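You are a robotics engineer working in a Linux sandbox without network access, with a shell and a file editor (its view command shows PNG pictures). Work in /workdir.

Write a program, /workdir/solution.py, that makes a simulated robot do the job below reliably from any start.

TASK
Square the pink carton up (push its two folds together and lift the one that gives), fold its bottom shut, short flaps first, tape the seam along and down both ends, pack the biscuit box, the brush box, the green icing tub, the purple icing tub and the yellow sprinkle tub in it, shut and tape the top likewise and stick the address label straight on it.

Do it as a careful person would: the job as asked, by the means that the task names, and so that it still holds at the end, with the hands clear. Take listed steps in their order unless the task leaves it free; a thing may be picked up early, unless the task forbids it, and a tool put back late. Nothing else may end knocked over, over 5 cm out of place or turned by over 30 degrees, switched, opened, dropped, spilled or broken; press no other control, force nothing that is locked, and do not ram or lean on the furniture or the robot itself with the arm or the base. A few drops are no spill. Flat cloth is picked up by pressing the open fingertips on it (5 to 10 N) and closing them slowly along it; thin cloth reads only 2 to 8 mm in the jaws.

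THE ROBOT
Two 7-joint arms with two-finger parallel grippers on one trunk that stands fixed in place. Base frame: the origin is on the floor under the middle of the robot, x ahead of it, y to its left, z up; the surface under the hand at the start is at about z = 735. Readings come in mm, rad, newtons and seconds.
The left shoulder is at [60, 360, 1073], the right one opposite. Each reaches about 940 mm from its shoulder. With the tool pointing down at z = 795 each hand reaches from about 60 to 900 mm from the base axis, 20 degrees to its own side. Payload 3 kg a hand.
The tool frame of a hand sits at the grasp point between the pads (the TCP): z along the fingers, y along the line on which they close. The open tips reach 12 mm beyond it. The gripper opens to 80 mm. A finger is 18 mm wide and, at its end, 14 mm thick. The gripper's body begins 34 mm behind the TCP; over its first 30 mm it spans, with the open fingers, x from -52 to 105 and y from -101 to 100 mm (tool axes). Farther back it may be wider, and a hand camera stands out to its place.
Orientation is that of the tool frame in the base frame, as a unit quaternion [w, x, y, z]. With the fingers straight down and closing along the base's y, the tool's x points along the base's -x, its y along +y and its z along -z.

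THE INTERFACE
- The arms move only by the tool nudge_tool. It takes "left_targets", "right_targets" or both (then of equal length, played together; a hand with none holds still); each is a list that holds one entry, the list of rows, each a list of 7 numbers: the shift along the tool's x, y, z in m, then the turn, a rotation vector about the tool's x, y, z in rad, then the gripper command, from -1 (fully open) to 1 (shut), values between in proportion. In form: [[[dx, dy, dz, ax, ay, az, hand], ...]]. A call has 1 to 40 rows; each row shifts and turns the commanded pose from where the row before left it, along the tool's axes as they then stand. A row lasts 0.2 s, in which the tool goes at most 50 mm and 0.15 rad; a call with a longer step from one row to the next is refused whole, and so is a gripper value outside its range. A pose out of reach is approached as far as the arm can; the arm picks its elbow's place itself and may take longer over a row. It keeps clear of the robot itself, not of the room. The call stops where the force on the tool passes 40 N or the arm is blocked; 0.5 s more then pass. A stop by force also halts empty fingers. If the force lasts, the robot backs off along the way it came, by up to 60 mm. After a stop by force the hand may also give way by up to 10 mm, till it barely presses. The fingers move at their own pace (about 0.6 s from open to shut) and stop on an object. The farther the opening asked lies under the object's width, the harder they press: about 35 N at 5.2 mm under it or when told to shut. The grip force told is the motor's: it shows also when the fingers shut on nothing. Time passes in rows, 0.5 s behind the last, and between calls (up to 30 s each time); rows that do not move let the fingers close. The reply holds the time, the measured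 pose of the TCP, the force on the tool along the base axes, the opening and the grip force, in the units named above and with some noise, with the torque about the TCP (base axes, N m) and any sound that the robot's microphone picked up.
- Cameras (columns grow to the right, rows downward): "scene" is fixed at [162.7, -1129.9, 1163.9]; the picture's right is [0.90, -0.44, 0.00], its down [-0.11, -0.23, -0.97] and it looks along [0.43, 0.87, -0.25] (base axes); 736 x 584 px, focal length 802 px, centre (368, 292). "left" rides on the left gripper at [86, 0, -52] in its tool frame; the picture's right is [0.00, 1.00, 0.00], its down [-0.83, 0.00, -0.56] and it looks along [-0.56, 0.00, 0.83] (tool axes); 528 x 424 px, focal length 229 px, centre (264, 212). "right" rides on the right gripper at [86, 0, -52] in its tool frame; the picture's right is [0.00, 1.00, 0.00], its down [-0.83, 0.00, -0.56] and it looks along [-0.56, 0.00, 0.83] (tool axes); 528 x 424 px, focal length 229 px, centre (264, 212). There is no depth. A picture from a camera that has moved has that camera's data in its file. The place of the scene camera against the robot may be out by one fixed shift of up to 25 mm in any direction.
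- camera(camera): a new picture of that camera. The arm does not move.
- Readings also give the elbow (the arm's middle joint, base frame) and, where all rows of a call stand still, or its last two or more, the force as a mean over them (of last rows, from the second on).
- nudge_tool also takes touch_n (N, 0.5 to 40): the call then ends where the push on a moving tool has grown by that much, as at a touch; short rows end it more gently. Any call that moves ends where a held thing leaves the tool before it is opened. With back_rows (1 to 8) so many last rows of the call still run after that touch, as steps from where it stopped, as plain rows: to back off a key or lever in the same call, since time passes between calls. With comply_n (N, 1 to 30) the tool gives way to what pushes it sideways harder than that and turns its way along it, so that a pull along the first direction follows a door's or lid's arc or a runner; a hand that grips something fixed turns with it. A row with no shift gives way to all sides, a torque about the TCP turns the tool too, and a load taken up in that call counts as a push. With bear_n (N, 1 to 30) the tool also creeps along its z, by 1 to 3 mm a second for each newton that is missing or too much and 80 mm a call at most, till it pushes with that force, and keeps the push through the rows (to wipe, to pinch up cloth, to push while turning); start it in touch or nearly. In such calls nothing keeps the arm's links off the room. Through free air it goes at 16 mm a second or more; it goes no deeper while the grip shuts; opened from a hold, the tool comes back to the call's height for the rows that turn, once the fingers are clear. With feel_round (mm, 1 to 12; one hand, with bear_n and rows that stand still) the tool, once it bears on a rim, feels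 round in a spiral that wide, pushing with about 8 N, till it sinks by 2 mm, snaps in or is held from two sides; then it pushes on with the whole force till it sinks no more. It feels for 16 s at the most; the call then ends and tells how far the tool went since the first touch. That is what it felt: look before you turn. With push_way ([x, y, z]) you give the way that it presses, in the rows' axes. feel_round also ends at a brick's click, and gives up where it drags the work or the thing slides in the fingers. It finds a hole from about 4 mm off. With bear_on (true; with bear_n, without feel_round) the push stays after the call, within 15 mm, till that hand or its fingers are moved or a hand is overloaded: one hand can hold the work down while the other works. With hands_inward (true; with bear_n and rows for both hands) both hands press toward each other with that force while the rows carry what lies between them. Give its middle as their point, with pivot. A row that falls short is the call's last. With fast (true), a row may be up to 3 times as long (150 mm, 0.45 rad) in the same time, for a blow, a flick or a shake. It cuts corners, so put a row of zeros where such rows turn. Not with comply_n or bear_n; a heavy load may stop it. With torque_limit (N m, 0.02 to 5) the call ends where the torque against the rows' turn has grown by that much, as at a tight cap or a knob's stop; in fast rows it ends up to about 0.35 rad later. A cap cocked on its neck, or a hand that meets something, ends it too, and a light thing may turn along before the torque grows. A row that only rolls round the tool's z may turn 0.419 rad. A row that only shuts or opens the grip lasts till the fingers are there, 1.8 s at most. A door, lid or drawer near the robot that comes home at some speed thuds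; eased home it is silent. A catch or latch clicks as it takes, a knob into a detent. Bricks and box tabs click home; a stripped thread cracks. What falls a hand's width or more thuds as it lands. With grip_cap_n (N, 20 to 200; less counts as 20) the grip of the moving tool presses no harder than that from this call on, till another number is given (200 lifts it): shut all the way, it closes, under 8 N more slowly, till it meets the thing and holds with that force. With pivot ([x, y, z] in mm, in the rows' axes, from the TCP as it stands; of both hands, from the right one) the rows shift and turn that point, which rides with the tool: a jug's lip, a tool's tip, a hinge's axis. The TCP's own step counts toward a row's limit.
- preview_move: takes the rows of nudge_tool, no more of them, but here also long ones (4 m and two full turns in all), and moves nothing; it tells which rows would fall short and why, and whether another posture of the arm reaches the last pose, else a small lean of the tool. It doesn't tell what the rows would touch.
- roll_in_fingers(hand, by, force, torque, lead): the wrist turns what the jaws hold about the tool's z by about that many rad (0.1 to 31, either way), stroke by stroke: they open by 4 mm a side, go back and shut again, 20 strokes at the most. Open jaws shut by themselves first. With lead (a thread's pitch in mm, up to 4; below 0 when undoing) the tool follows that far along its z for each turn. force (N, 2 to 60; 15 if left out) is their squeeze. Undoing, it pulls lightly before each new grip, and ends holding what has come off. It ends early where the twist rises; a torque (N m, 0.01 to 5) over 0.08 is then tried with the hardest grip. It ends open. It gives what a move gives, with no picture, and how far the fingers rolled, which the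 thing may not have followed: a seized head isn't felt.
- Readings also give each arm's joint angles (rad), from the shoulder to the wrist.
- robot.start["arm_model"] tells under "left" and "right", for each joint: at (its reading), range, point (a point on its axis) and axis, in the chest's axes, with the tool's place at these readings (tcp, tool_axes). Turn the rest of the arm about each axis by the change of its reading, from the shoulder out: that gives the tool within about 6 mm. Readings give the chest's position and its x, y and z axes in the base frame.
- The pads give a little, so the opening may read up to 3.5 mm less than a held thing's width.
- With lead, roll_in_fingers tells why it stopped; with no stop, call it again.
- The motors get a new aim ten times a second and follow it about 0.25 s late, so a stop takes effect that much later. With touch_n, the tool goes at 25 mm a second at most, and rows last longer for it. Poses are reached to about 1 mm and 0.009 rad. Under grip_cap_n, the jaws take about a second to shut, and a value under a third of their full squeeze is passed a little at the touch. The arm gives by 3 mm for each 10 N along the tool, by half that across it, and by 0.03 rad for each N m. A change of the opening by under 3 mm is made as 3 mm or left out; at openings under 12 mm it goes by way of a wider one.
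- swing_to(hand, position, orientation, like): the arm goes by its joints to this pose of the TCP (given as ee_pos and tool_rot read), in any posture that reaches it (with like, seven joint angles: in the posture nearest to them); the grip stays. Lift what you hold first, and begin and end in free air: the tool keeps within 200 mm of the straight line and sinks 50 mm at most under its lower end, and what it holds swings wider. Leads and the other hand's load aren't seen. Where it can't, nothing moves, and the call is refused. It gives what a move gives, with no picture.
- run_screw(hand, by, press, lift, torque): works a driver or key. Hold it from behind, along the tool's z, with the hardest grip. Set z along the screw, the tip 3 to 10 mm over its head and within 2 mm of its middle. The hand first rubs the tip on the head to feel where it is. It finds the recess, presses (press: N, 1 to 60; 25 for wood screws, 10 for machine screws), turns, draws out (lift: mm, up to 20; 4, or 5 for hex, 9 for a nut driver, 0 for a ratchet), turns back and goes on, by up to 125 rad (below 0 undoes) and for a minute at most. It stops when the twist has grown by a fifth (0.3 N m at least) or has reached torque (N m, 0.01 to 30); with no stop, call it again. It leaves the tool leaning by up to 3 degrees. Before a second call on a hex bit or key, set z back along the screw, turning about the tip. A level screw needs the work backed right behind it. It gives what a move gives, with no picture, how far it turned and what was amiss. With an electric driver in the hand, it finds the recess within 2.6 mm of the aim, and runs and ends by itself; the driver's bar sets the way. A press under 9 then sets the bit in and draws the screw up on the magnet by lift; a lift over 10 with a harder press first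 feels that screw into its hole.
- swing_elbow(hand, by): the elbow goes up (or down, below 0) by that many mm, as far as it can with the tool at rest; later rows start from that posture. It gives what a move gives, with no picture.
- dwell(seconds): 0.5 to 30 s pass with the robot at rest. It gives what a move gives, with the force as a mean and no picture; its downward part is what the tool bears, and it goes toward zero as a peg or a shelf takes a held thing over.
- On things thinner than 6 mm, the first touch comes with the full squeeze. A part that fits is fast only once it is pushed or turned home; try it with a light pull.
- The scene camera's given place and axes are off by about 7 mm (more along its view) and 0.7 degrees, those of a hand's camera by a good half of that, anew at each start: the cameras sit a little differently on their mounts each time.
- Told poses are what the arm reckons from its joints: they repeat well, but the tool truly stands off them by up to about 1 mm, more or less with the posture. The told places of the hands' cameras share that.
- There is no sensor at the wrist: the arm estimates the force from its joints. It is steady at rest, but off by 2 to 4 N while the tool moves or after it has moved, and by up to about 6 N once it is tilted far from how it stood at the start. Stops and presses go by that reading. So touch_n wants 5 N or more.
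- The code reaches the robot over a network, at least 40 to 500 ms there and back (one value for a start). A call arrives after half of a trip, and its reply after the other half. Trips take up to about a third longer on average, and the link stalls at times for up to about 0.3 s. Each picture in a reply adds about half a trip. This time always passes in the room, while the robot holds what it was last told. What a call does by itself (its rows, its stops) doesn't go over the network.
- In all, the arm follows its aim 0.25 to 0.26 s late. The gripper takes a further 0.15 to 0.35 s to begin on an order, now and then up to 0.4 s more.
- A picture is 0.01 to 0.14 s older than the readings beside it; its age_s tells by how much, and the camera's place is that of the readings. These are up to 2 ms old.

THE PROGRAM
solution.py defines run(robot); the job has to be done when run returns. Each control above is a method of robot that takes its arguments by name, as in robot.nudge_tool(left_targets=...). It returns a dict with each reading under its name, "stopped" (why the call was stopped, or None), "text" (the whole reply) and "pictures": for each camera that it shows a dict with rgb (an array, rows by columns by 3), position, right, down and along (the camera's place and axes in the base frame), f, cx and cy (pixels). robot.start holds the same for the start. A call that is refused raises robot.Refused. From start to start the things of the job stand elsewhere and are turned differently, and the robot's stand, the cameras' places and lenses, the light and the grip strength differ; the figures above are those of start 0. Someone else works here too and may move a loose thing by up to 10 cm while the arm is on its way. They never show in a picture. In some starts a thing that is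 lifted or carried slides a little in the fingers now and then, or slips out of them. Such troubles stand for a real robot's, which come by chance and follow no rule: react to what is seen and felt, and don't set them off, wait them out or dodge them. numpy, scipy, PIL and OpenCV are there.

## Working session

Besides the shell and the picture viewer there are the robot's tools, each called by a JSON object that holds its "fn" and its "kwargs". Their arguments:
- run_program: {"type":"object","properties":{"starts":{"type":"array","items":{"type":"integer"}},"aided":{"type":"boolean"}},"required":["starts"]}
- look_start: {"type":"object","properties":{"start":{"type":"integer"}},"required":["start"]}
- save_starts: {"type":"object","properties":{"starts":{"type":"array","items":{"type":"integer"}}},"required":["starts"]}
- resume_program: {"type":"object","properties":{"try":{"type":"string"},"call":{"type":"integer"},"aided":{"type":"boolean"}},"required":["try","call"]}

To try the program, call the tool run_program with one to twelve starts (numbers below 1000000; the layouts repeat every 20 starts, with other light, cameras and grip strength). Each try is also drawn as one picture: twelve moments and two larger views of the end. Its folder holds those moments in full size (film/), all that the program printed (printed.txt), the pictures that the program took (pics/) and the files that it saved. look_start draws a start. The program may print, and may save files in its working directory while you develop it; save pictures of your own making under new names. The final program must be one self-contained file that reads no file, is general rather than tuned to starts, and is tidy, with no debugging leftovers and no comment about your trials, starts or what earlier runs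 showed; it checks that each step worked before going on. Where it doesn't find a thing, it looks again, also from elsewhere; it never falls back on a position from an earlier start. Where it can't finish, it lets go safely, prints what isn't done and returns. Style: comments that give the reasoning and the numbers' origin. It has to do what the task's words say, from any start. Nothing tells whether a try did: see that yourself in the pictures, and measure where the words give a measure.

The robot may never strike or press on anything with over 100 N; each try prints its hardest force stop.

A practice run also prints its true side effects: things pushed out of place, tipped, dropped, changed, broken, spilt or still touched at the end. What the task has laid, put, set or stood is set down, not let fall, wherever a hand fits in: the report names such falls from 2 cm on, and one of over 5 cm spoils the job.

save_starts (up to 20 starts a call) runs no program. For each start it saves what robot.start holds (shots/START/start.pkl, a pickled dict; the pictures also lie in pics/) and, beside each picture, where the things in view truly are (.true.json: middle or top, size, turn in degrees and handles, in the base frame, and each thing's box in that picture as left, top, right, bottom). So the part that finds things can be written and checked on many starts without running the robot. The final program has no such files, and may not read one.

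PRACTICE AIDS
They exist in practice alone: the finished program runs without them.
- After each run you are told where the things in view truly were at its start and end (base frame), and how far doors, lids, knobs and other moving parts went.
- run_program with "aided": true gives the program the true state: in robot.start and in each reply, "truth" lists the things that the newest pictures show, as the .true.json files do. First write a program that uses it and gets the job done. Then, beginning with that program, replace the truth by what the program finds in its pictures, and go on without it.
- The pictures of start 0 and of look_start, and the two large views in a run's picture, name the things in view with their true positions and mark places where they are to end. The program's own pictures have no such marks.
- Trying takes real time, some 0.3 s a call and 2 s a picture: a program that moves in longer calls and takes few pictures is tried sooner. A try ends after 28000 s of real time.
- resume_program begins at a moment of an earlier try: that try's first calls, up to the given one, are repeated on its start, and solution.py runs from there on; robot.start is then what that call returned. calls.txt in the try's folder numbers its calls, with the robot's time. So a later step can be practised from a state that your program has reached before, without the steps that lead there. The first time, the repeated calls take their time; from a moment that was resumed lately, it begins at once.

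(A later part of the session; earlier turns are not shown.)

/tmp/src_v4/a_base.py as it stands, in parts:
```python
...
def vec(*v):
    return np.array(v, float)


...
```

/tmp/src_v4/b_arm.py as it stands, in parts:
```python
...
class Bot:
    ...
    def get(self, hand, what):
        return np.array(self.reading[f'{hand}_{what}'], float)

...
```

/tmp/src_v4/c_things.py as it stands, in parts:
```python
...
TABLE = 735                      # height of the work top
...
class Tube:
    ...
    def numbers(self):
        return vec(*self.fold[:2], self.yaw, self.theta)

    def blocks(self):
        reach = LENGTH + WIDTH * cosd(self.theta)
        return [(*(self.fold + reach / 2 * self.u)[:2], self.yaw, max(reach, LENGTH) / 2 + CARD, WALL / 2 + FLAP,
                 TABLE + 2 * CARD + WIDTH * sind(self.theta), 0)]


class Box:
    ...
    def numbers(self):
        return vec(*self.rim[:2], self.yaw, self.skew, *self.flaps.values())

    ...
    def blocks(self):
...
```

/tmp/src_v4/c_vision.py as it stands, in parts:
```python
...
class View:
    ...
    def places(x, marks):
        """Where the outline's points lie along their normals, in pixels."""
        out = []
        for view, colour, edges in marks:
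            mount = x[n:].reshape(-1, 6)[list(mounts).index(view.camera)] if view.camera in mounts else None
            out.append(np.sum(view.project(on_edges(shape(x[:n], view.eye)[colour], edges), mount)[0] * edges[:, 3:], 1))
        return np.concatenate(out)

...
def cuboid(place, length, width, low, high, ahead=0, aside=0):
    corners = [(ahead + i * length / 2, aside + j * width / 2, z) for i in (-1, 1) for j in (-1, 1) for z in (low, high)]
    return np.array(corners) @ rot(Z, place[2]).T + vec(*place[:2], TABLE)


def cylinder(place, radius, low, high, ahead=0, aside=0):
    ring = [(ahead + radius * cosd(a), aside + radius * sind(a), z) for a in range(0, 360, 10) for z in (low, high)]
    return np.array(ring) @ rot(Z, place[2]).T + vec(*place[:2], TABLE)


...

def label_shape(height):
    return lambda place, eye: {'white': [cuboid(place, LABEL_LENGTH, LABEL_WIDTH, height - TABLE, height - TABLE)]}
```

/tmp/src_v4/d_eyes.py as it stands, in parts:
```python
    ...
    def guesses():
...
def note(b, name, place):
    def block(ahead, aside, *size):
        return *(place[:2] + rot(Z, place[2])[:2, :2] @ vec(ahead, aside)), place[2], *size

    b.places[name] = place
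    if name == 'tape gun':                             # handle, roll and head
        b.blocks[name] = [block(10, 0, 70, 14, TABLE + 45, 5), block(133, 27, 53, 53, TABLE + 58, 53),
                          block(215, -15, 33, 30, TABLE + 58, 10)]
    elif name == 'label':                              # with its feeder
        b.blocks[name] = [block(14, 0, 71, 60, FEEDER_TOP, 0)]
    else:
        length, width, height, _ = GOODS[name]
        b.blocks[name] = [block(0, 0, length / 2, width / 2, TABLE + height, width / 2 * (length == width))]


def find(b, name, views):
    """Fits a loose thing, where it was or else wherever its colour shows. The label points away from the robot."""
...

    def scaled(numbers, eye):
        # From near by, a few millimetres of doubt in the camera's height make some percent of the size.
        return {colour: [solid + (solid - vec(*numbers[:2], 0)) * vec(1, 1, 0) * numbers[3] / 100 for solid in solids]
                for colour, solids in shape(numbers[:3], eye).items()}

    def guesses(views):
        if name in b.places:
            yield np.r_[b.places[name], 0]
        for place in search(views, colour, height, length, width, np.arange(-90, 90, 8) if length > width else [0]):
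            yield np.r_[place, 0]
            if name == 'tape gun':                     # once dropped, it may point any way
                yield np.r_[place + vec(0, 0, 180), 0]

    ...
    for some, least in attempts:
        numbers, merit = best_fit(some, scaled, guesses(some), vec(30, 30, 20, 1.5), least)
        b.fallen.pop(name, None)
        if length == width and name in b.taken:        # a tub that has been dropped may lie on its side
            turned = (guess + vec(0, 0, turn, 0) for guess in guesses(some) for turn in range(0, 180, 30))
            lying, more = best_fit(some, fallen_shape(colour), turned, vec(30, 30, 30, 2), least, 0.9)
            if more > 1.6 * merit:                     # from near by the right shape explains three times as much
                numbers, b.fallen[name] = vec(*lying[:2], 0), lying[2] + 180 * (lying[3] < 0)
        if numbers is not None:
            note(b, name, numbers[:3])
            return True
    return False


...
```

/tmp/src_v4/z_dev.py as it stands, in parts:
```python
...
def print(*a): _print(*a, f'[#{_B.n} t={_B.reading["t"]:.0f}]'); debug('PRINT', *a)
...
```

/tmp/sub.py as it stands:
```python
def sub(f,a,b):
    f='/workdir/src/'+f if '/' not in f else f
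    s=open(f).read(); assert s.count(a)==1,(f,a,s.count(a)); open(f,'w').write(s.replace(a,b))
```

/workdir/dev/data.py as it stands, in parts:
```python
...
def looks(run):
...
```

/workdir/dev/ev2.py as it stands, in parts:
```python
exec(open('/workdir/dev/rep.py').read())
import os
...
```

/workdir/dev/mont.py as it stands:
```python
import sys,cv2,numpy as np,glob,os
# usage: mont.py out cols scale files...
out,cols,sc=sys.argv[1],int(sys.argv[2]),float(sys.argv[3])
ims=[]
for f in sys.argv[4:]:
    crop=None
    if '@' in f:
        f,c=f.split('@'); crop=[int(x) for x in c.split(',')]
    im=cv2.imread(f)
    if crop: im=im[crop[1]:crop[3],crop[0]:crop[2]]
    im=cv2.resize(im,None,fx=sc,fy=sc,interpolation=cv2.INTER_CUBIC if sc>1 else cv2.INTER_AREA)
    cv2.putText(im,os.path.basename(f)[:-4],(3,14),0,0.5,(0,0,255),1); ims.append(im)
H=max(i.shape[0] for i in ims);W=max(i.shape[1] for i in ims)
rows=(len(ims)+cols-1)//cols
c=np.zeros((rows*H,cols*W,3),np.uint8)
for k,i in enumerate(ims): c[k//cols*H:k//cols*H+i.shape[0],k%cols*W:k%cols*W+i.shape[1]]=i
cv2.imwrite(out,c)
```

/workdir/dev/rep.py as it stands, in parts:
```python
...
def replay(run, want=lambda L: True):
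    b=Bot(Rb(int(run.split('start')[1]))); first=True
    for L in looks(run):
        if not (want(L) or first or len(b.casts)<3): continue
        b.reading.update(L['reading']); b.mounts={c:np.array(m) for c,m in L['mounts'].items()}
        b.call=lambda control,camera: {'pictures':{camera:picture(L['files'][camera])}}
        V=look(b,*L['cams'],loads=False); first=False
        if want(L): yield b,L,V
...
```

```bash
cd /workdir; for s in 2 8 9 7; do ls runs/099_start$s/pics/*.png | tail -12 | tr '\n' ' '; echo; tail -3 runs/099_start$s/calls.txt; done; cat src/z_dev.py | head -60; cat dev/rep.py | head -50
```

```text
runs/099_start2/pics/102_left.png runs/099_start2/pics/103_right.png runs/099_start2/pics/116_scene.png runs/099_start2/pics/117_left.png runs/099_start2/pics/118_right.png runs/099_start2/pics/122_right.png runs/099_start2/pics/124_right.png runs/099_start2/pics/139_scene.png runs/099_start2/pics/140_left.png runs/099_start2/pics/141_right.png runs/099_start2/pics/144_left.png runs/099_start2/pics/145_right.png 
119 233.7 s swing_to
120 233.8 s camera
121 234.1 s camera
runs/099_start8/pics/125_right.png runs/099_start8/pics/140_scene.png runs/099_start8/pics/141_left.png runs/099_start8/pics/142_right.png runs/099_start8/pics/145_left.png runs/099_start8/pics/146_right.png runs/099_start8/pics/150_left.png runs/099_start8/pics/151_right.png runs/099_start8/pics/154_left.png runs/099_start8/pics/155_right.png runs/099_start8/pics/159_left.png runs/099_start8/pics/160_right.png 
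132 324.7 s swing_to
133 325.2 s camera
134 325.9 s camera
runs/099_start9/pics/116_right.png runs/099_start9/pics/120_right.png runs/099_start9/pics/122_right.png runs/099_start9/pics/138_scene.png runs/099_start9/pics/139_left.png runs/099_start9/pics/140_right.png runs/099_start9/pics/143_left.png runs/099_start9/pics/144_right.png runs/099_start9/pics/148_left.png runs/099_start9/pics/149_right.png runs/099_start9/pics/152_left.png runs/099_start9/pics/153_right.png 
126 301.5 s swing_to
127 301.9 s camera
128 302.5 s camera
runs/099_start7/pics/123_right.png runs/099_start7/pics/139_scene.png runs/099_start7/pics/140_left.png runs/099_start7/pics/141_right.png runs/099_start7/pics/144_left.png runs/099_start7/pics/145_right.png runs/099_start7/pics/149_left.png runs/099_start7/pics/150_right.png runs/099_start7/pics/153_left.png runs/099_start7/pics/154_right.png runs/099_start7/pics/158_left.png runs/099_start7/pics/159_right.png 
131 290.4 s swing_to
132 290.6 s camera
133 291.0 s camera


# ---- development only
import json, time, traceback
np.set_printoptions(precision=1, suppress=True, linewidth=200)
_LOG = open('log.txt', 'w'); _LOOKS = open('looks.jsonl', 'w')
def debug(*a):
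    _LOG.write(' '.join(str(x) for x in a) + '\n'); _LOG.flush()
_print = print
def print(*a): _print(*a, f'[#{_B.n} t={_B.reading["t"]:.0f}]'); debug('PRINT', *a)
def _wrap(owner, name):
    def deco(new):
        old = owner[name] if isinstance(owner, dict) else getattr(owner, name)
        f = lambda *a, **k: new(old, *a, **k)
        owner.__setitem__(name, f) if isinstance(owner, dict) else setattr(owner, name, f)
    return deco
G = globals()
@_wrap(Bot, '__init__')
def _(old, self, robot):
    global _B
    old(self, robot); self.truth = {}; self.n = 0; self.step = ''; _B = self
@_wrap(Bot, 'call')
def _(old, b, control, **kw):
    try: rep = old(b, control, **kw)
    except Trouble as e:
        debug('   >>', str(e)[:200]); raise
    b.n += 1
    for t in rep.get('truth') or []: b.truth[t['name']] = t
    if control != 'camera':
        hs = [h for h in HANDS if h + '_targets' in kw or kw.get('hand') == h]
        where = '<'.join(f.name for f in traceback.extract_stack()[::-1] if f.name not in ('_', '<lambda>', 'call', 'go', 'move', 'shift', 'run', 'carry_out', '<genexpr>', 'swing', 'leg'))
        debug(f"#{b.n} {b.reading['t']:.0f}s", '<'.join(where.split('<')[:2]), *(f"{h[0].upper()}{b.get(h,'ee_pos').round().astype(int)} F{b.get(h,'contact_force').round().astype(int)} w{b.get(h,'grip_width')}" for h in hs))
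    for l in rep['text'].split('\n'):
        if not any(l.startswith(k) for k in ('t:', 'left_', 'right_', 'chest', 'left joints', 'right joints', 'taken', 'hardest press', 'stops so far')): debug('   >>', l[:300])
    return rep
@_wrap(Bot, 'route')
def _(old, b, hand, *a):
    gap, route = old(b, hand, *a)
    if gap < 12: debug('   route', hand, len(route), round(gap))
    return gap, route
@_wrap(Bot, 'ready')
def _(old, b, ways, jaws=None, **k):
    s = b.score(ways, **k)
    if s < 0.12: debug('   ready score', round(s, 2))
    return old(b, ways, jaws, **k)
@_wrap(G, 'look')
def _(old, b, *cams, **k):
    b.truth = {}; V = old(b, *cams, **k)
    _LOOKS.write(json.dumps({'n': b.n, 'kind': traceback.extract_stack()[-3].name, 'step': b.step, 'cams': cams or CAMERAS, 'truth': b.truth, 'mounts': b.mounts,
                             'reading': {k: v for k, v in b.reading.items() if k.startswith(('left_', 'right_')) or k == 't'}}, default=lambda a: np.asarray(a).tolist()) + '\n'); _LOOKS.flush()
    return V
_FITS = []
@_wrap(G, 'fit')
def _(old, *a, **k):
    r = old(*a, **k); _FITS.append(f'{r[1]:.2f}/{r[2]}'); return r
def _fits():
    s = ' '.join(_FITS); _FITS.clear(); return s
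def true_carton(T, standing):
    th = ([T[n]['now'] for n in T if n.endswith(('left wall', 'right wall'))] + [180 - T[n]['now'] for n in T if n.endswith('back wall')] + [np.nan])[0]
    if 'pink carton' not in T: return None
"""Replays the looks of a run: views(run) yields (look record, views)."""
exec(open('/workdir/dev/world.py').read()); exec(open('/workdir/dev/data.py').read())
def replay(run, want=lambda L: True):
    b=Bot(Rb(int(run.split('start')[1]))); first=True
    for L in looks(run):
        if not (want(L) or first or len(b.casts)<3): continue
        b.reading.update(L['reading']); b.mounts={c:np.array(m) for c,m in L['mounts'].items()}
        b.call=lambda control,camera: {'pictures':{camera:picture(L['files'][camera])}}
        V=look(b,*L['cams'],loads=False); first=False
        if want(L): yield b,L,V
def tplace(L,name):
    t=L['truth'].get({'tape gun':'red tape gun','label':'address label'}.get(name,name))
    return None if not t else vec(*t.get('handles',[t['centre']])[0][:2],t['yaw']+90*(name=='label'))
def overlay(v,shape,place,colour):
    im=np.clip(v.rgb*150,0,255).astype(np.uint8)[...,::-1].copy(); m=v.mask(colour)
    im2=im.copy(); im2[m>0.5]=(0.5*im2[m>0.5]+(127,0,127)).astype(np.uint8); im2[v.clear<0.5]//=3
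    if place is not None:
        for c,s in shape(place,v.eye).items():
            e,at=v.outline(s,3)
            for a in at: cv2.circle(im2,tuple(map(int,a)),1,(0,255,0),-1)
    return np.hstack([im,im2])
```

```bash
cd /workdir; cat src/b_arm.py | sed -n 100,439p
```

```text
def hand_balls(way, opening):
    """Small balls over fingers, body, camera, back plate and wrist, at each pose of the way."""
    shape = np.array([[0, side * (opening / 2 + y), z, 9] for side in (1, -1) for y, z in ((6, 4), (9, -10), (14, -25))]
                     + [[x, y, z, r] for wide, z, r in ((14, -40, 6), (22, -70, 10), (18, -95, 10)) for x in (wide, -wide)
                        for y in np.linspace(r - 101, 101 - r, 11)]
                     + [[92, 0, -61, 21], [55, 0, -78, 10]] + [[-48, y, z, 5] for y in (14, -14) for z in (-55, -84)]
                     + Arm.HAND[Arm.HAND[:, 2] < -100].tolist())
    return np.vstack([np.c_[p + shape[:, :3] @ R.T, shape[:, 3]] for p, R in way])


def gap_to_room(balls, blocks):
    """Least gap to the wall on the left, to the trunk and, for the links, to what stands on the work top."""
    x, y, z, r = np.moveaxis(balls, -1, 0)
    links = (np.minimum(510 - y, z - TABLE) - r)[..., :Arm.WRIST]      # they stray from the plan by up to 25 mm
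    return np.min([(np.minimum(535 - y, np.hypot(x + 20, y) - 115) - r).min(-1), links.min(-1),
                   gap_to_blocks(balls[..., :Arm.WRIST, :], blocks)], 0)


def elbow_gap(balls):
    """The elbow's housing stands 105 mm out to the side, farther than its ball, and so is the first to meet the wall."""
    return 520 - 105 - balls[..., Arm.ELBOW, 1]


def plan(arms, now, ways, blocks, stay=(), alone=False):
    """Postures to begin the ways in, best first, as (score, {hand: joint angles}).

    The robot keeps its posture along rows, so the start has to suit the whole way. The score is the
    least of: room to the joints' limits in rad, gaps in 100 mm, and a penalty for poses out of reach.
    Hands in `stay` keep the posture they have; with `alone` the other arm will be out of the way.
    """
    ways, found = filled(ways, 40, 0.15), {}
    for hand, arm in arms.items():
        if hand not in ways:
            found[hand] = now[hand][None], np.ones(1), np.zeros(1), arm.balls(now[hand][None])[None]
            continue
        q = now[hand][None] if hand in stay else arm.postures(ways[hand][0], now[hand])
        if not len(q):
            return []
        track, error = arm.follow(q, ways[hand])
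        balls = arm.balls(track)
        room = np.minimum(track - np.maximum(arm.limits[:, 0], Arm.STRETCHED), arm.limits[:, 1] - track).min((0, 2))
        score = np.min([room - 10 * np.maximum(error.max(0) - 0.01, 0), gap_to_room(balls, blocks).min(0) / 100,
                        (balls[:, :, 1, 2].min(0) - 1050) / 300], 0)
        # With the first and third axes in line, the robot shares the turn between them up to 0.65 rad otherwise than asked.
        in_line = np.abs(q[:, 1]) < 0.1
        score = np.where(np.abs(q[:, None] - q).max(2) <= 0.65 * np.outer(in_line, in_line), score, np.inf).min(1)
        score = np.minimum(score, elbow_gap(balls).min(0) / 100)
        # A short swing that does not dip on its way from rest, a smooth track and an upright elbow are liked.
        heights = arm.forward(np.linspace(arm.zero, q, 6).reshape(-1, 7))[0][:, 2].reshape(6, -1)
        cost = (0.02 * np.linalg.norm(q - now[hand], axis=1) + np.maximum(heights[::5].min(0) - heights.min(0) - 30, 0) / 300
                + 0.1 * np.abs(np.diff(track, axis=0, append=track[-1:])).max((0, 2))
                + 0.03 * np.abs(track[:, :, [0, 2]]).mean((0, 2)))
        best = np.argsort(cost - np.minimum(score, 0.35))[:12]
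        found[hand] = q[best], score[best], cost[best], balls[::2, best]
    (ql, sl, cl, bl), (qr, sr, cr, br) = found['left'], found['right']
    apart = 1 if alone else gap_between(bl[:, :, None], br[:, None]).min(0) / 100
    scores = np.array(np.broadcast_arrays(sl[:, None], sr, apart))
    score = scores.min(0)
    merit = np.minimum(score, 0.3) + 0.5 * np.minimum(scores, 0.35).sum(0) - cl[:, None] - cr
    order = zip(*np.unravel_index(np.argsort(-merit, axis=None), merit.shape))
    return [(score[i, j], {'left': ql[i], 'right': qr[j]}) for i, j in order]


Hold = namedtuple('Hold', 'name place grip')       # a thing, where it stood, and the hand's pose that took it there
HOME = {'left': (vec(480, 300, 1140), DOWN), 'right': (vec(480, -300, 1140), DOWN)}     # with a view of the work
PARK = {'left': (vec(580, 420, 1200), DOWN), 'right': (vec(580, -420, 1200), DOWN)}     # out of the other's way


def other(hand):
    return HANDS[hand == 'left']


class Bot:
    """The robot, moved by poses in the base frame, and what it knows of the work."""

    def __init__(self, robot):
        self.robot, self.reading, self.heard = robot, dict(robot.start), Counter()
        chest = np.array(robot.start['chest position'])
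        self.arms = {hand: Arm(robot.start['arm_model'][hand], chest, side) for hand, side in zip(HANDS, (1, -1))}
        self.aim = {hand: self.pose(hand) for hand in HANDS}
        self.opening = {hand: 80 for hand in HANDS}
        self.mounts, self.casts, self.lessons = {camera: np.zeros(6) for camera in CAMERAS}, {}, 0
        self.tube = self.box = self.edge = None        # the carton lying or standing; the work top's near edge
        self.places, self.blocks = {}, {}              # what stands about, by name: (x, y, yaw) and the room it takes
        self.held, self.packed = {}, []                # a Hold by hand; what has gone into or onto the carton
        self.taken, self.fallen = {}, {}               # where things were first taken; which way fallen tubs' lids point
        self.gun_place = None                          # where the tape gun is to be put back, while it is away

    def get(self, hand, what):
        return np.array(self.reading[f'{hand}_{what}'], float)

    def pose(self, hand):
        w, x, y, z = self.get(hand, 'tool_rot')
        return self.get(hand, 'ee_pos'), Rotation.from_quat([x, y, z, w]).as_matrix()

    def balls(self, hand):
        return self.arms[hand].balls(self.get(hand, 'joint angles'))

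    def call(self, control, **arguments):
        try:
            reply = getattr(self.robot, control)(**arguments)
        except self.robot.Refused as refusal:
            raise Refusal(f'{control} refused: {refusal}')
        self.reading.update(reply)
        for sounds in re.findall(r'heard: (.*)', reply['text']):
            self.heard.update(sounds.split(', '))
        if slip := re.search(r'(left|right) hand\): the held thing left', reply['stopped'] or ''):
            self.aim = {hand: self.pose(hand) for hand in HANDS}
            raise Trouble(f'the {self.unload(slip[1])} has slipped out of the hand')
        return reply

    def go(self, ways, step=40, turn=0.13, still=0, jaws=None, **options):
        """Follows the ways by rows of at most `step` mm and `turn` rad, then rests for `still` rows.

        Returns True where a touch that was asked for ended the move; any other stop is a Trouble.
        """
        ways = filled({hand: [self.aim[hand], *way] for hand, way in ways.items()}, step, turn)
        rows = {}
        for hand, way in ways.items():
            way += way[-1:] * still
            if jaws is not None:
                self.opening[hand] = jaws
            rows[hand] = [[*map(float, R.T @ (q - p) / 1000), *map(float, Rotation.from_matrix(R.T @ Q).as_rotvec()),
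                           float(1 - self.opening[hand] / 40)] for (p, R), (q, Q) in zip(way, way[1:])]
        for i in range(0, len(rows[hand]), 40):
            reply = self.call('nudge_tool', **{f'{hand}_targets': [rows[hand][i:i + 40]] for hand in ways}, **options)
            if reply['stopped'] or 'out of reach' in reply['text']:
                self.aim.update({hand: self.pose(hand) for hand in ways})
                if reply['stopped'] and 'touch_n' in options:
                    return True
                raise Trouble(reply['stopped'] or 'a pose was out of reach')
        self.aim.update({hand: way[-1] for hand, way in ways.items()})
        return False

    def move(self, hand, *way, **how):
        return self.go({hand: way}, **how)

    def shift(self, hand, by, **how):
        return self.move(hand, shifted(self.aim[hand], by), **how)

    def jaws(self, hand, opening, still=4, **options):
        self.move(hand, self.aim[hand], jaws=opening, still=still, **options)

    def take(self, hand, name, width, balls):
        """Shuts the jaws on a thing; lets go again unless they read about its width. `balls` wrap it, in tool axes."""
        opening = self.opening[hand]
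        self.jaws(hand, 0)
        if not -5 < self.get(hand, 'grip_width') - width < 3:          # the pads give by up to 3.5 mm
            self.jaws(hand, opening)
            raise Trouble(f'the {name} is not between the fingers')
        self.held[hand], self.arms[hand].load = Hold(name, self.places[name], self.aim[hand]), balls
        self.taken.setdefault(name, self.places[name])
        del self.blocks[name]

    def check_hold(self, hand):
        if self.get(hand, 'grip_width') < 8:
            raise Trouble(f'the {self.unload(hand)} has slipped out of the hand')

    def unload(self, hand):
        """Notes that the hand is empty, and tells what it held."""
        self.arms[hand].load = np.zeros((0, 4))
        return self.held.pop(hand).name if hand in self.held else 'load'

    def let_go(self, hand, opening):
        self.jaws(hand, opening)
        self.unload(hand)

    def drag(self, hand, start, end):
        """Slides a flat thing under the two fingertips, which press on it with some 10 N."""
        self.move(hand, shifted(start, 20 * Z))
        if not self.move(hand, shifted(start, -6 * Z), step=4, touch_n=7):
            raise Trouble('the fingertips meet nothing')
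        down = (self.aim[hand][0][2] - start[0][2] - 3.5) * Z
        self.move(hand, shifted(start, down), shifted(end, down), step=5, turn=0.03, still=2)
        self.move(hand, shifted(end, 200 * Z))

    def dwell(self, seconds):
        self.call('dwell', seconds=seconds)

    def clutter(self, *but):
        return [block for name, blocks in self.blocks.items() if name not in ('carton', *but) for block in blocks]

    def options(self, ways, **how):
        return plan(self.arms, {hand: self.get(hand, 'joint angles') for hand in HANDS}, ways, self.clutter(), **how)

    def score(self, ways, **how):
        options = self.options(ways, **how)
        return options[0][0] if options else -9

    def ready(self, ways, jaws=None, stay=(), alone=False):
        """Swings to the first poses of the ways, in postures that suit the whole of them."""
        firsts = {hand: way[0] for hand, way in ways.items() if hand not in stay}
        for _ in range(3):
            options = self.options(ways, stay=stay, alone=alone)
            if not options:
                raise Trouble('no posture reaches the place')
            if jaws is not None and any(self.opening[hand] != jaws for hand in firsts):
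                self.go({hand: [self.aim[hand]] for hand in firsts}, jaws=jaws)
            self.travel(firsts, options)
            # The robot may land in another posture than was asked for; a further, short swing mends that.
            wanted, got = options[0][0], self.score(ways, stay=HANDS, alone=alone)
            if got > min(wanted, 0.15) - 0.05:
                return
        if got < min(wanted, 0) - 0.1:
            raise Trouble('the arms do not get into postures that suit')

    def travel(self, poses, options):
        """Swings the hands to these poses, in the best of the postures that have a clear route, else any route."""
        refused = {hand: [] for hand in poses}
        options = options[:1] * 2 + options[:40]           # the best posture is worth more than one route
        good = [(-10, posture) for score, posture in options[:10] if score > min(options[0][0], 0.12) - 0.02]
        for least, posture in good + [(-np.inf, posture) for _, posture in options]:
            waiting = [hand for hand, pose in poses.items() if steps_between(self.aim[hand], pose, 2, 0.02) > 1
                       or np.abs(posture[hand] - self.get(hand, 'joint angles')).max() > 0.05]
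            while waiting:
                routes = [(*self.route(hand, poses[hand], posture[hand], refused[hand]), hand) for hand in waiting]
                gap, route, hand = max(routes, key=lambda r: r[0])
                if gap < least or not all(r[1] for r in routes):
                    break
                if not all(self.leg(hand, *leg, gap, refused[hand]) for leg in route):
                    break
                waiting.remove(hand)
            else:
                return
        raise Trouble('the arms find no way to their places')

    def route(self, hand, pose, posture, refused):
        """The least gap on the best route there, and its swings as (pose, posture); none of them has been refused yet.

        A swing goes evenly by the joints. Where that is not clear, it is made higher up or by way of the rest pose.
        """
        arm, now = self.arms[hand], self.get(hand, 'joint angles')
        neighbour, blocks = self.balls(other(hand)), self.clutter() + self.blocks.get('carton', [])

        def leg(pose, near):
            return pose, arm.inverse(pose, near[None], 20)[0][0]

        def gap(route):
            stops = [now] + [q for _, q in route]
            gaps = [25]
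            for a, b in zip(stops, stops[1:]):
                track = np.linspace(a, b, 16)[1:-1]
                balls, heights = arm.balls(track), arm.forward(np.vstack([a, b, track]))[0][:, 2]
                gaps += [gap_to_blocks(balls, blocks).min(), gap_between(balls, neighbour, True).min(), elbow_gap(balls).min(),
                         gap_to_room(balls, blocks).min() + 15, heights[2:].min() - heights[:2].min() + 60,
                         (balls[..., 2] - balls[..., 3]).min() - TABLE - 20]
            return min(gaps)

        def untried(route):
            stops = [now] + [q for _, q in route]
            return all(np.abs(np.r_[a, b] - ends).max() > 0.1 for a, b in zip(stops, stops[1:]) for ends in refused)

        def merit(choice):                                 # the rest pose lies over the work top's edge: no place for a load
            least, route = choice
            return least - 2 * len(route) - 6 * (hand in self.held and any(leg is rest for leg in route))

        goal, rest = (pose, posture), leg(HOME[hand], arm.zero)
        up = leg(shifted(self.aim[hand], np.clip(1260 - self.aim[hand][0][2], 0, 110) * Z), now)
        over = leg(shifted(pose, 110 * Z), posture)
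        routes = [[rest, goal], [up, rest, goal]]
        if all(np.abs(posture - ends[7:]).max() > 0.5 for ends in refused):
            routes += [[goal], [up, goal]]
        routes += [[*route[:-1], over, goal] for route in routes]
        if np.abs(rest[1] - now).max() < 0.1:
            routes = [[leg for leg in route if leg is not rest] for route in routes]
        return max(((gap(route), route) for route in routes if untried(route)), key=merit, default=(0, []))

    def leg(self, hand, pose, posture, gap, refused):
        """One leg of a route. The robot does not always find a distant posture: a clear leg is then made in short swings."""
        now = self.get(hand, 'joint angles')
        stops = np.linspace(now, posture, int(np.abs(posture - now).max() / 0.3) + 2)[1:]
        poses = [*zip(*self.arms[hand].forward(stops)[:2])][:-1] + [pose]
        if self.swing(hand, pose, posture) or gap > 10 and all(self.swing(hand, *stop) for stop in zip(poses, stops)):
            return True
        refused.append(np.r_[now, posture])
        return False

    def swing(self, hand, pose, posture):
        x, y, z, w = map(float, Rotation.from_matrix(pose[1]).as_quat())
        try:
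            reply = self.call('swing_to', hand=hand, position=pose[0].tolist(), orientation=[w, x, y, z],
                              like=posture.tolist())
        except Refusal:
            return False
        self.aim[hand] = self.pose(hand)
        if reply['stopped']:
            raise Trouble(reply['stopped'])
        return True

    def withdraw(self):
        """Lifts the hands straight up out of whatever they are in: empty ones first, and of those the higher one."""
        if elbow_gap(self.balls('left')) < 0:
            with suppress(Trouble):
                self.call('swing_elbow', hand='left', by=40)           # at its highest it is off the wall
        self.aim = {hand: self.pose(hand) for hand in HANDS}
        clear = max([TABLE + 200] + [block[5] + 70 for block in self.blocks.get('carton', [])])
        for _ in range(2):
            for hand in sorted(HANDS, key=lambda hand: (hand in self.held, -self.aim[hand][0][2])):
                with suppress(Trouble):                    # as high as it goes; the swing from there checks its way
                    self.lift(hand, clear + 130 * (hand in self.held))
            self.part_arms()

    def lift(self, hand, height):
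        """Straight up toward this height, as far as the other arm leaves room."""
        arm, rises = self.arms[hand], np.arange(0, max(height - self.aim[hand][0][2], 0) + 10, 15)
        track, _ = arm.follow(self.get(hand, 'joint angles')[None], [shifted(self.aim[hand], rise * Z) for rise in rises])
        gaps = gap_between(arm.balls(track[:, 0]), self.balls(other(hand)), True)
        if rise := rises[np.logical_and.accumulate(gaps > min(gaps[0] - 2, 10))][-1]:
            self.shift(hand, rise * Z, step=15)

    def part_arms(self):
        """Where the arms are too close for a swing, steps one hand at a time the way that frees them most."""
        def gaps(hand, by):
            arm, blocks = self.arms[hand], self.clutter() + self.blocks.get('carton', [])
            q, error = arm.inverse(shifted(self.aim[hand], by), self.get(hand, 'joint angles')[None], 10)
            balls = arm.balls(q[0])
            room = min(gap_to_blocks(balls, blocks), gap_to_room(balls, blocks), 20) - 1e3 * error[0]
            return gap_between(balls, self.balls(other(hand)), True), room

        def merit(hand, by):
            (apart, room), (_, before) = gaps(hand, by), gaps(hand, 0 * by)
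            return apart + 2 * min(room - before, 0)

        steps = [(hand, 30 * unit(by)) for hand in HANDS for by in (X, -X, Y, -Y, Z, X + Z, Z - X, Y + Z, Z - Y)]
        for _ in range(8):
            if gaps('left', 0 * Z)[0] < 35:
                with suppress(Trouble):
                    self.shift(*max(steps, key=lambda step: merit(*step)), step=10)

    def rest(self, places, *hands):
        """Swings the hands to their places of rest, HOME or PARK."""
        away = [hand for hand in hands or HANDS if steps_between(self.aim[hand], places[hand], 5, 0.1) > 1]
        if away:
            self.ready({hand: [places[hand]] for hand in away})

    def home(self, *hands):
        self.rest(HOME, *hands)

    def park(self, *hands):
        self.rest(PARK, *hands)
```

```bash
cd /workdir; python3 dev/mont.py /tmp/m.png 3 0.9 runs/099_start2/pics/139_scene.png runs/099_start2/pics/141_right.png runs/099_start2/pics/145_right.png runs/099_start9/pics/138_scene.png runs/099_start9/pics/140_right.png runs/099_start9/pics/144_right.png runs/099_start8/pics/140_scene.png runs/099_start8/pics/142_right.png runs/099_start8/pics/146_right.png; sed -n 1,100p src/c_vision.py
```

```text
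# ---------------------------------------------------------------- pictures

# Hue, how far it may stray, least and most saturation, and least brightness against the grey work top.
COLOURS = {'pink': (343, 15, 0.11, 0.62, 0.12), 'red': (3, 8, 0.42, 1, 0.2), 'orange': (30, 11, 0.42, 1, 0.25),
           'yellow': (53, 13, 0.42, 1, 0.4), 'green': (109, 25, 0.25, 1, 0.25), 'blue': (218, 15, 0.28, 1, 0.3),
           'purple': (273, 20, 0.22, 1, 0.25), 'cream': (45, 17, 0.09, 0.5, 0.3), 'white': (0, 180, 0, 0.1, 1.25)}


def grid(xs, ys, z):
    x, y = np.meshgrid(xs, ys)
    return np.stack([x, y, np.full(x.shape, z)], -1)


def sample(image, at, outside=0):
    at = np.clip(at, -9999, 9999).astype(np.float32)
    return cv2.remap(image, at[..., 0], at[..., 1], cv2.INTER_LINEAR, borderValue=outside)


class View:
    """A picture, white-balanced on the work top, with the parts known that the robot itself hides.

    `mount` is how far the camera sits off its told place: a shift in mm and a turn in degrees, in its own axes.
    """

    def __init__(self, camera, picture, mount, balls, cast):
        self.camera, self.mount = camera, mount
        self.eye, self.axes = np.array(picture['position']), np.array([picture[k] for k in ('right', 'down', 'along')]).T
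        self.f, self.centre = picture['f'], vec(picture['cx'], picture['cy']) - 0.5
        rgb = np.asarray(picture['rgb'], np.float32)
        self.clear = np.ones(rgb.shape[:2], np.float32)
        self.clear[int(self.centre[1] + 0.78 * self.f):] = 0           # the gripper's body, in a hand's picture
        for at, depth, radius in zip(*self.project(balls[:, :3]), balls[:, 3]):
            # A ball off the axis is drawn out by the wide lens.
            wide = self.f * radius / max(depth, radius) * np.hypot(1, np.linalg.norm(at - self.centre) / self.f / 1.4)
            if depth > radius and np.abs(at).max() < 2000:
                cv2.circle(self.clear, tuple(map(int, at)), int(wide + 3), 0, -1)
        at = self.project(grid(np.arange(380, 760, 6), np.arange(-450, 450, 6), TABLE))[0]
        top = sample(rgb, at)[sample(self.clear, at) > 0.99]
        top = top[(top.min(1) > 45) & (top.max(1) < 250)]

        def greys(cast):
            return (top / cast)[np.ptp(top / cast, axis=1) < 0.07 * (top / cast).max(1)]

        if cast is None:                               # a camera keeps its tint; only its exposure changes
            # Tints are warm or cold, so green lies about midway between red and blue: that leaves out the pink.
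            plain = top[np.abs(np.log(top) @ vec(-0.5, 1, -0.5)) < 0.12]
            cast = np.median(plain / plain[:, 1:2], 0)
            cast = cast * np.median(greys(cast), 0)
        self.cast = cast * (np.median(greys(cast)) if len(greys(cast)) > 200 else 1)
        self.burnt = 255 / self.cast[1:].max()         # white is clipped, and has to stay white
        self.rgb = np.minimum(rgb / self.cast, self.burnt).astype(np.float32)
        # Red clips first. It is made good from the other two: pink has some 7 % more blue than green, cream has less.
        red, green, blue = np.moveaxis(self.rgb, -1, 0)
        smooth = cv2.GaussianBlur(rgb, (0, 0), 1.2)
        excess = smooth[..., 2] / (smooth[..., 1] + 1) * self.cast[1] / self.cast[2] - 1
        pink = (smooth[..., 0] > 248) & (smooth[..., 1] < 245) & (excess > 0.045) & (excess < 0.2)
        whole = np.where(pink, 1.35 * green, green + np.maximum(green - blue, 0) / 3)
        np.maximum(red, whole * (rgb[..., 0] > 245), out=red)
        self.hsv = cv2.cvtColor(cv2.GaussianBlur(self.rgb, (0, 0), 0.7), cv2.COLOR_RGB2HSV)
        self.masks = {}

    def project(self, points, mount=None):
        mount = self.mount if mount is None else mount
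        local = ((points - self.eye) @ self.axes - mount[:3]) @ Rotation.from_rotvec(np.radians(mount[3:])).as_matrix()
        return self.centre + self.f * local[..., :2] / np.maximum(local[..., 2:], 5), local[..., 2]

    def mask(self, colour):
        if colour not in self.masks:
            hue, stray, least, most, bright = COLOURS[colour]
            h, s, v = np.moveaxis(self.hsv, -1, 0)
            if colour in ('yellow', 'green', 'blue', 'purple'):        # glare washes these glossy things out
                least = np.where(v > min(1.15, 0.92 * self.burnt), 0.6 * least, least)
            found = (np.abs(wrap(h - hue)) <= stray) & (s >= least) & (s <= most) & (v > min(bright, 0.92 * self.burnt))
            if colour == 'cream':                                      # in strong light it fades to white
                found |= (s < least) & (v > min(1.4, 0.95 * self.burnt))
            # Closing covers the print on things.
            self.masks[colour] = cv2.morphologyEx(found.astype(np.float32), cv2.MORPH_CLOSE, np.ones((5, 5)))
        return self.masks[colour]

    def share(self, colour, points):
        """How many of the points can be seen, and which share of those has the colour."""
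        at = self.project(points.reshape(1, -1, 3))[0]
        seen = sample(self.clear, at) > 0.99
        return seen.sum(), sample(self.mask(colour), at)[seen].sum() / max(seen.sum(), 1)

    def draw(self, solids):
        """What convex solids cover of the picture; also their vertices' pixels and depths, and which make their hulls."""
        corners, depth = self.project(np.vstack(solids))
        corners = np.clip(corners, -3000, 3000).astype(np.float32)
        covered, hulls, first = np.zeros_like(self.clear), [], 0
        for solid in solids:
            hulls.append(first + cv2.convexHull(corners[first:first + len(solid)], returnPoints=False)[:, 0])
            cv2.fillConvexPoly(covered, np.rint(corners[hulls[-1]] * 16).astype(np.int32), 1, shift=4)
            first += len(solid)
        return covered, corners, depth, hulls

    def outline(self, solids, gap):
        """Points on the solids' outline: the two vertices that each lies between, how far along, and the normal."""
```

View /tmp/m.png

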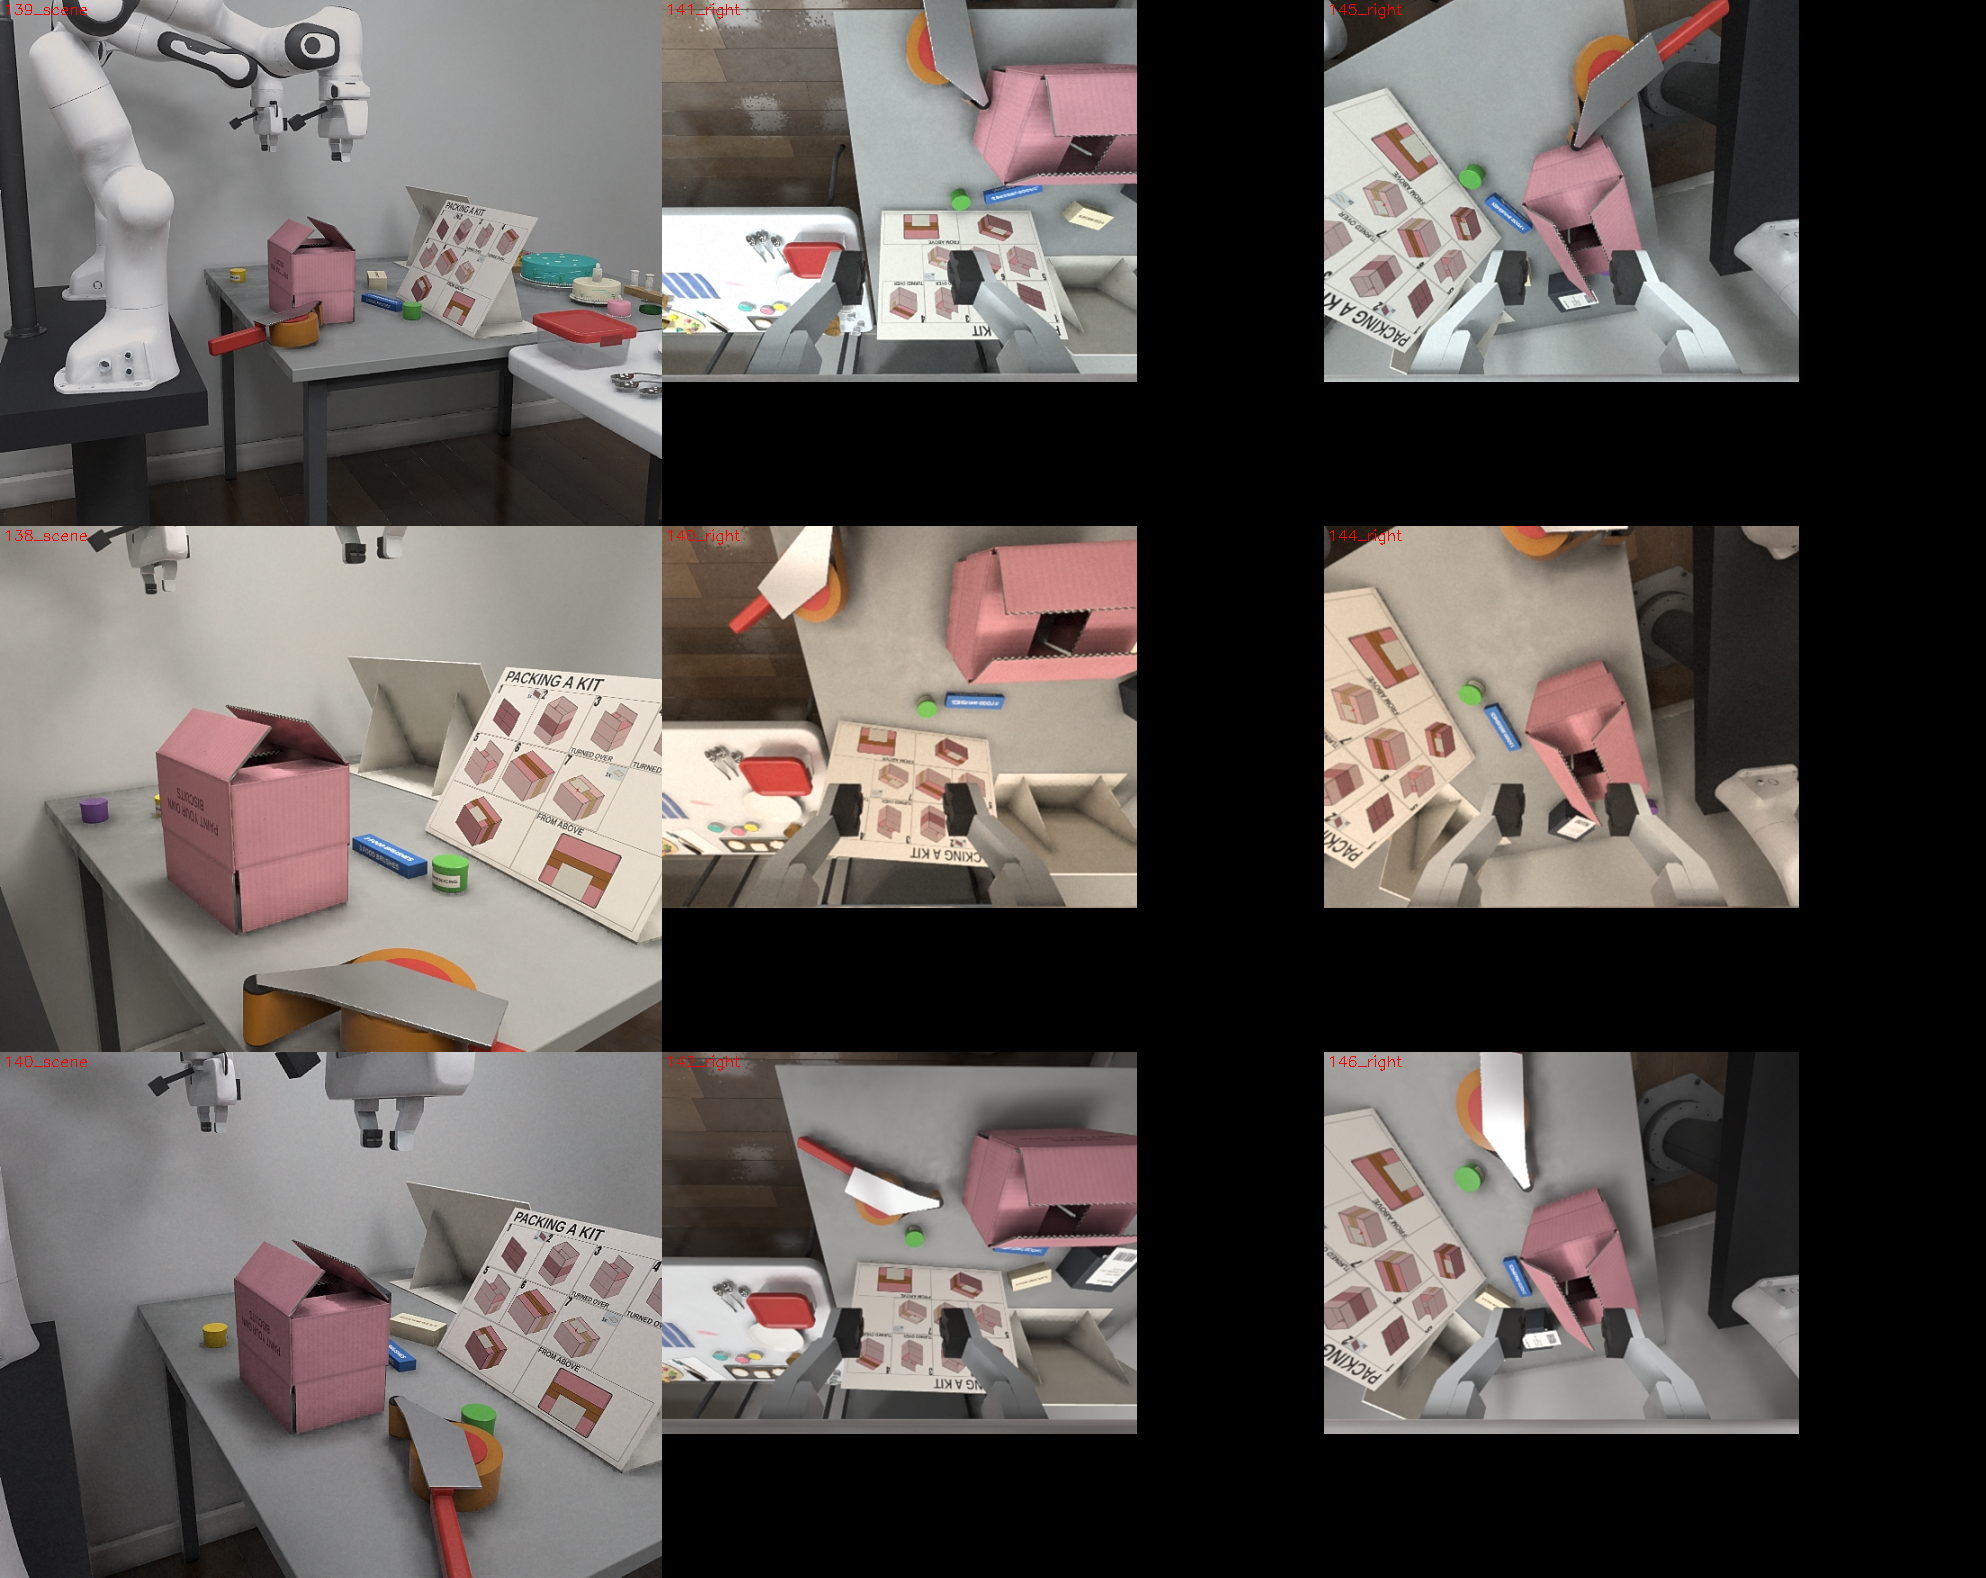

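```bash
cd /workdir; grep -n "fallen" src/*.py | grep -v "^src/d_eyes" | head -20; grep -n "^def cuboid" -A14 src/c_vision.py; grep -n "^def slid" -A10 src/a_base.py
cat > /tmp/ed1.py <<'E'
exec(open('/tmp/sub.py').read())
sub('c_vision.py', '''def label_shape(height):''', '''def overturned_gun_shape(place, eye):
    """Upside down, the gun has its roll on the other side, and its side plate hides the hub."""
    return {'red': [cuboid(place, 128, 20.7, 15, 43, 6.5)], 'orange': [cylinder(place, 53.2, 0, 50, 130.5, -27.2)]}


def label_shape(height):''')
sub('d_eyes.py', '''    def scaled(numbers, eye):
''', '''    def scaled(numbers, eye, shape=shape):
''')
sub('d_eyes.py', '''        if numbers is not None:
            note(b, name, numbers[:3])''', '''        if name == 'tape gun' and name in b.taken:     # and the gun upside down
            lying, more = best_fit(some, partial(scaled, shape=overturned_gun_shape), guesses(some), vec(30, 30, 20, 1.5), least)
            if more > merit:
                numbers, b.fallen[name] = lying, 180
        if numbers is not None:
            note(b, name, numbers[:3])''')
sub('d_eyes.py', '''        b.blocks[name] = [block(10, 0, 70, 14, TABLE + 45, 5), block(133, 27, 53, 53, TABLE + 58, 53),
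                          block(215, -15, 33, 30, TABLE + 58, 10)]''', '''        side = -1 if name in b.fallen else 1
        b.blocks[name] = [block(10, 0, 70, 14, TABLE + 45, 5), block(133, 27 * side, 53, 53, TABLE + 58, 53),
                          block(215, -15 * side, 33, 30, TABLE + 58, 10)]''')
E
python3 /tmp/ed1.py; dev/b.sh final; cat > /tmp/g1.py <<'E'
exec(open('/workdir/dev/rep.py').read())
import sys
_bf=best_fit
def best_fit(*a,**k):
    r=_bf(*a,**k); LOG.append(round(r[1])); return r
_fit=fit
def fit(*a,**k):
    r=_fit(*a,**k); SH.append(round(r[1],2)); return r
for s in sys.argv[1:]:
    run=f'/workdir/runs/099_start{s}'
    Ls=list(looks(run)); last=[L['n'] for L in Ls if L['kind']=='survey' and L['n']>100]
    views=[]
    for b,L,V in replay(run, lambda L: L['n'] in last):
        views+=V; b.taken['tape gun']=1; LOG=[]; SH=[]; b.places.pop('tape gun',None)
        ok=find(b,'tape gun',views)
        print(s,L['n'],ok,np.round(b.places.get('tape gun',0)),b.fallen,LOG[:6],SH[:14])
        if ok and len(views)>=5: break
E
(OMP_NUM_THREADS=1 python3 /tmp/g1.py 2 8 9 7 > /tmp/o1 2>&1 &  OMP_NUM_THREADS=1 python3 /tmp/g1.py 3 4 5 10 > /tmp/o2 2>&1; wait); cat /tmp/o1 /tmp/o2
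```

```text
src/b_arm.py:185:        self.taken, self.fallen = {}, {}               # where things were first taken; which way fallen tubs' lids point
src/c_vision.py:289:def fallen_shape(colour):
src/i_pack.py:137:    """Takes a fallen tub by its round sides and tips it toward its base. From 37 degrees on it comes upright by itself.
src/i_pack.py:141:    leans, yaw = {1: (15, -50), -1: (-38, 27)}, b.fallen[name]
src/i_pack.py:249:    if name in b.fallen:
src/i_pack.py:252:        raise Trouble(f'the {name} had fallen over and has been stood up')
233:def cuboid(place, length, width, low, high, ahead=0, aside=0):
234-    corners = [(ahead + i * length / 2, aside + j * width / 2, z) for i in (-1, 1) for j in (-1, 1) for z in (low, high)]
235-    return np.array(corners) @ rot(Z, place[2]).T + vec(*place[:2], TABLE)
236-
237-
238-def cylinder(place, radius, low, high, ahead=0, aside=0):
239-    ring = [(ahead + radius * cosd(a), aside + radius * sind(a), z) for a in range(0, 360, 10) for z in (low, high)]
240-    return np.array(ring) @ rot(Z, place[2]).T + vec(*place[:2], TABLE)
241-
242-
243-def carton_faces(middle, along, across, axis, skew, ends, eye):
244-    """The faces of the carton's walls and flaps that are turned to the eye; the cut edges are not pink.
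245-
246-    `ends` gives, for the end that `axis` points to and for the other, the flaps' angles in the order of SIDES.
247-    The small allowances are measured from pictures: walls overlap at the corners, and slots part the flaps.
70:def slid(pose, slide):
71-    """The pose for a hand whose load has slid between the pads: along the tool's x and z, and about its y."""
72-    return pose[0] + pose[1] @ vec(slide[0], 0, slide[1]), pose[1] @ rot(Y, slide[2])
73-
74-
75-def steps_between(a, b, step, turn):
76-    """How many steps of at most `step` mm and `turn` rad lead from one pose to the other."""
77-    angle = Rotation.from_matrix(a[1].T @ b[1]).magnitude()
78-    return int(max(1, np.ceil(max(np.linalg.norm(b[0] - a[0]) / step, angle / turn) - 1e-6)))
79-
80-
Traceback (most recent call last):
  File "/tmp/g1.py", line 11, in <module>
    Ls=list(looks(run)); last=[L['n'] for L in Ls if L['kind']=='survey' and L['n']>100]
            ~~~~~^^^^^
  File "<string>", line 9, in looks
FileNotFoundError: [Errno 2] No such file or directory: '/workdir/runs//workdir/runs/099_start2/looks.jsonl'
Traceback (most recent call last):
  File "/tmp/g1.py", line 11, in <module>
    Ls=list(looks(run)); last=[L['n'] for L in Ls if L['kind']=='survey' and L['n']>100]
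            ~~~~~^^^^^
  File "<string>", line 9, in looks
FileNotFoundError: [Errno 2] No such file or directory: '/workdir/runs//workdir/runs/099_start3/looks.jsonl'
```

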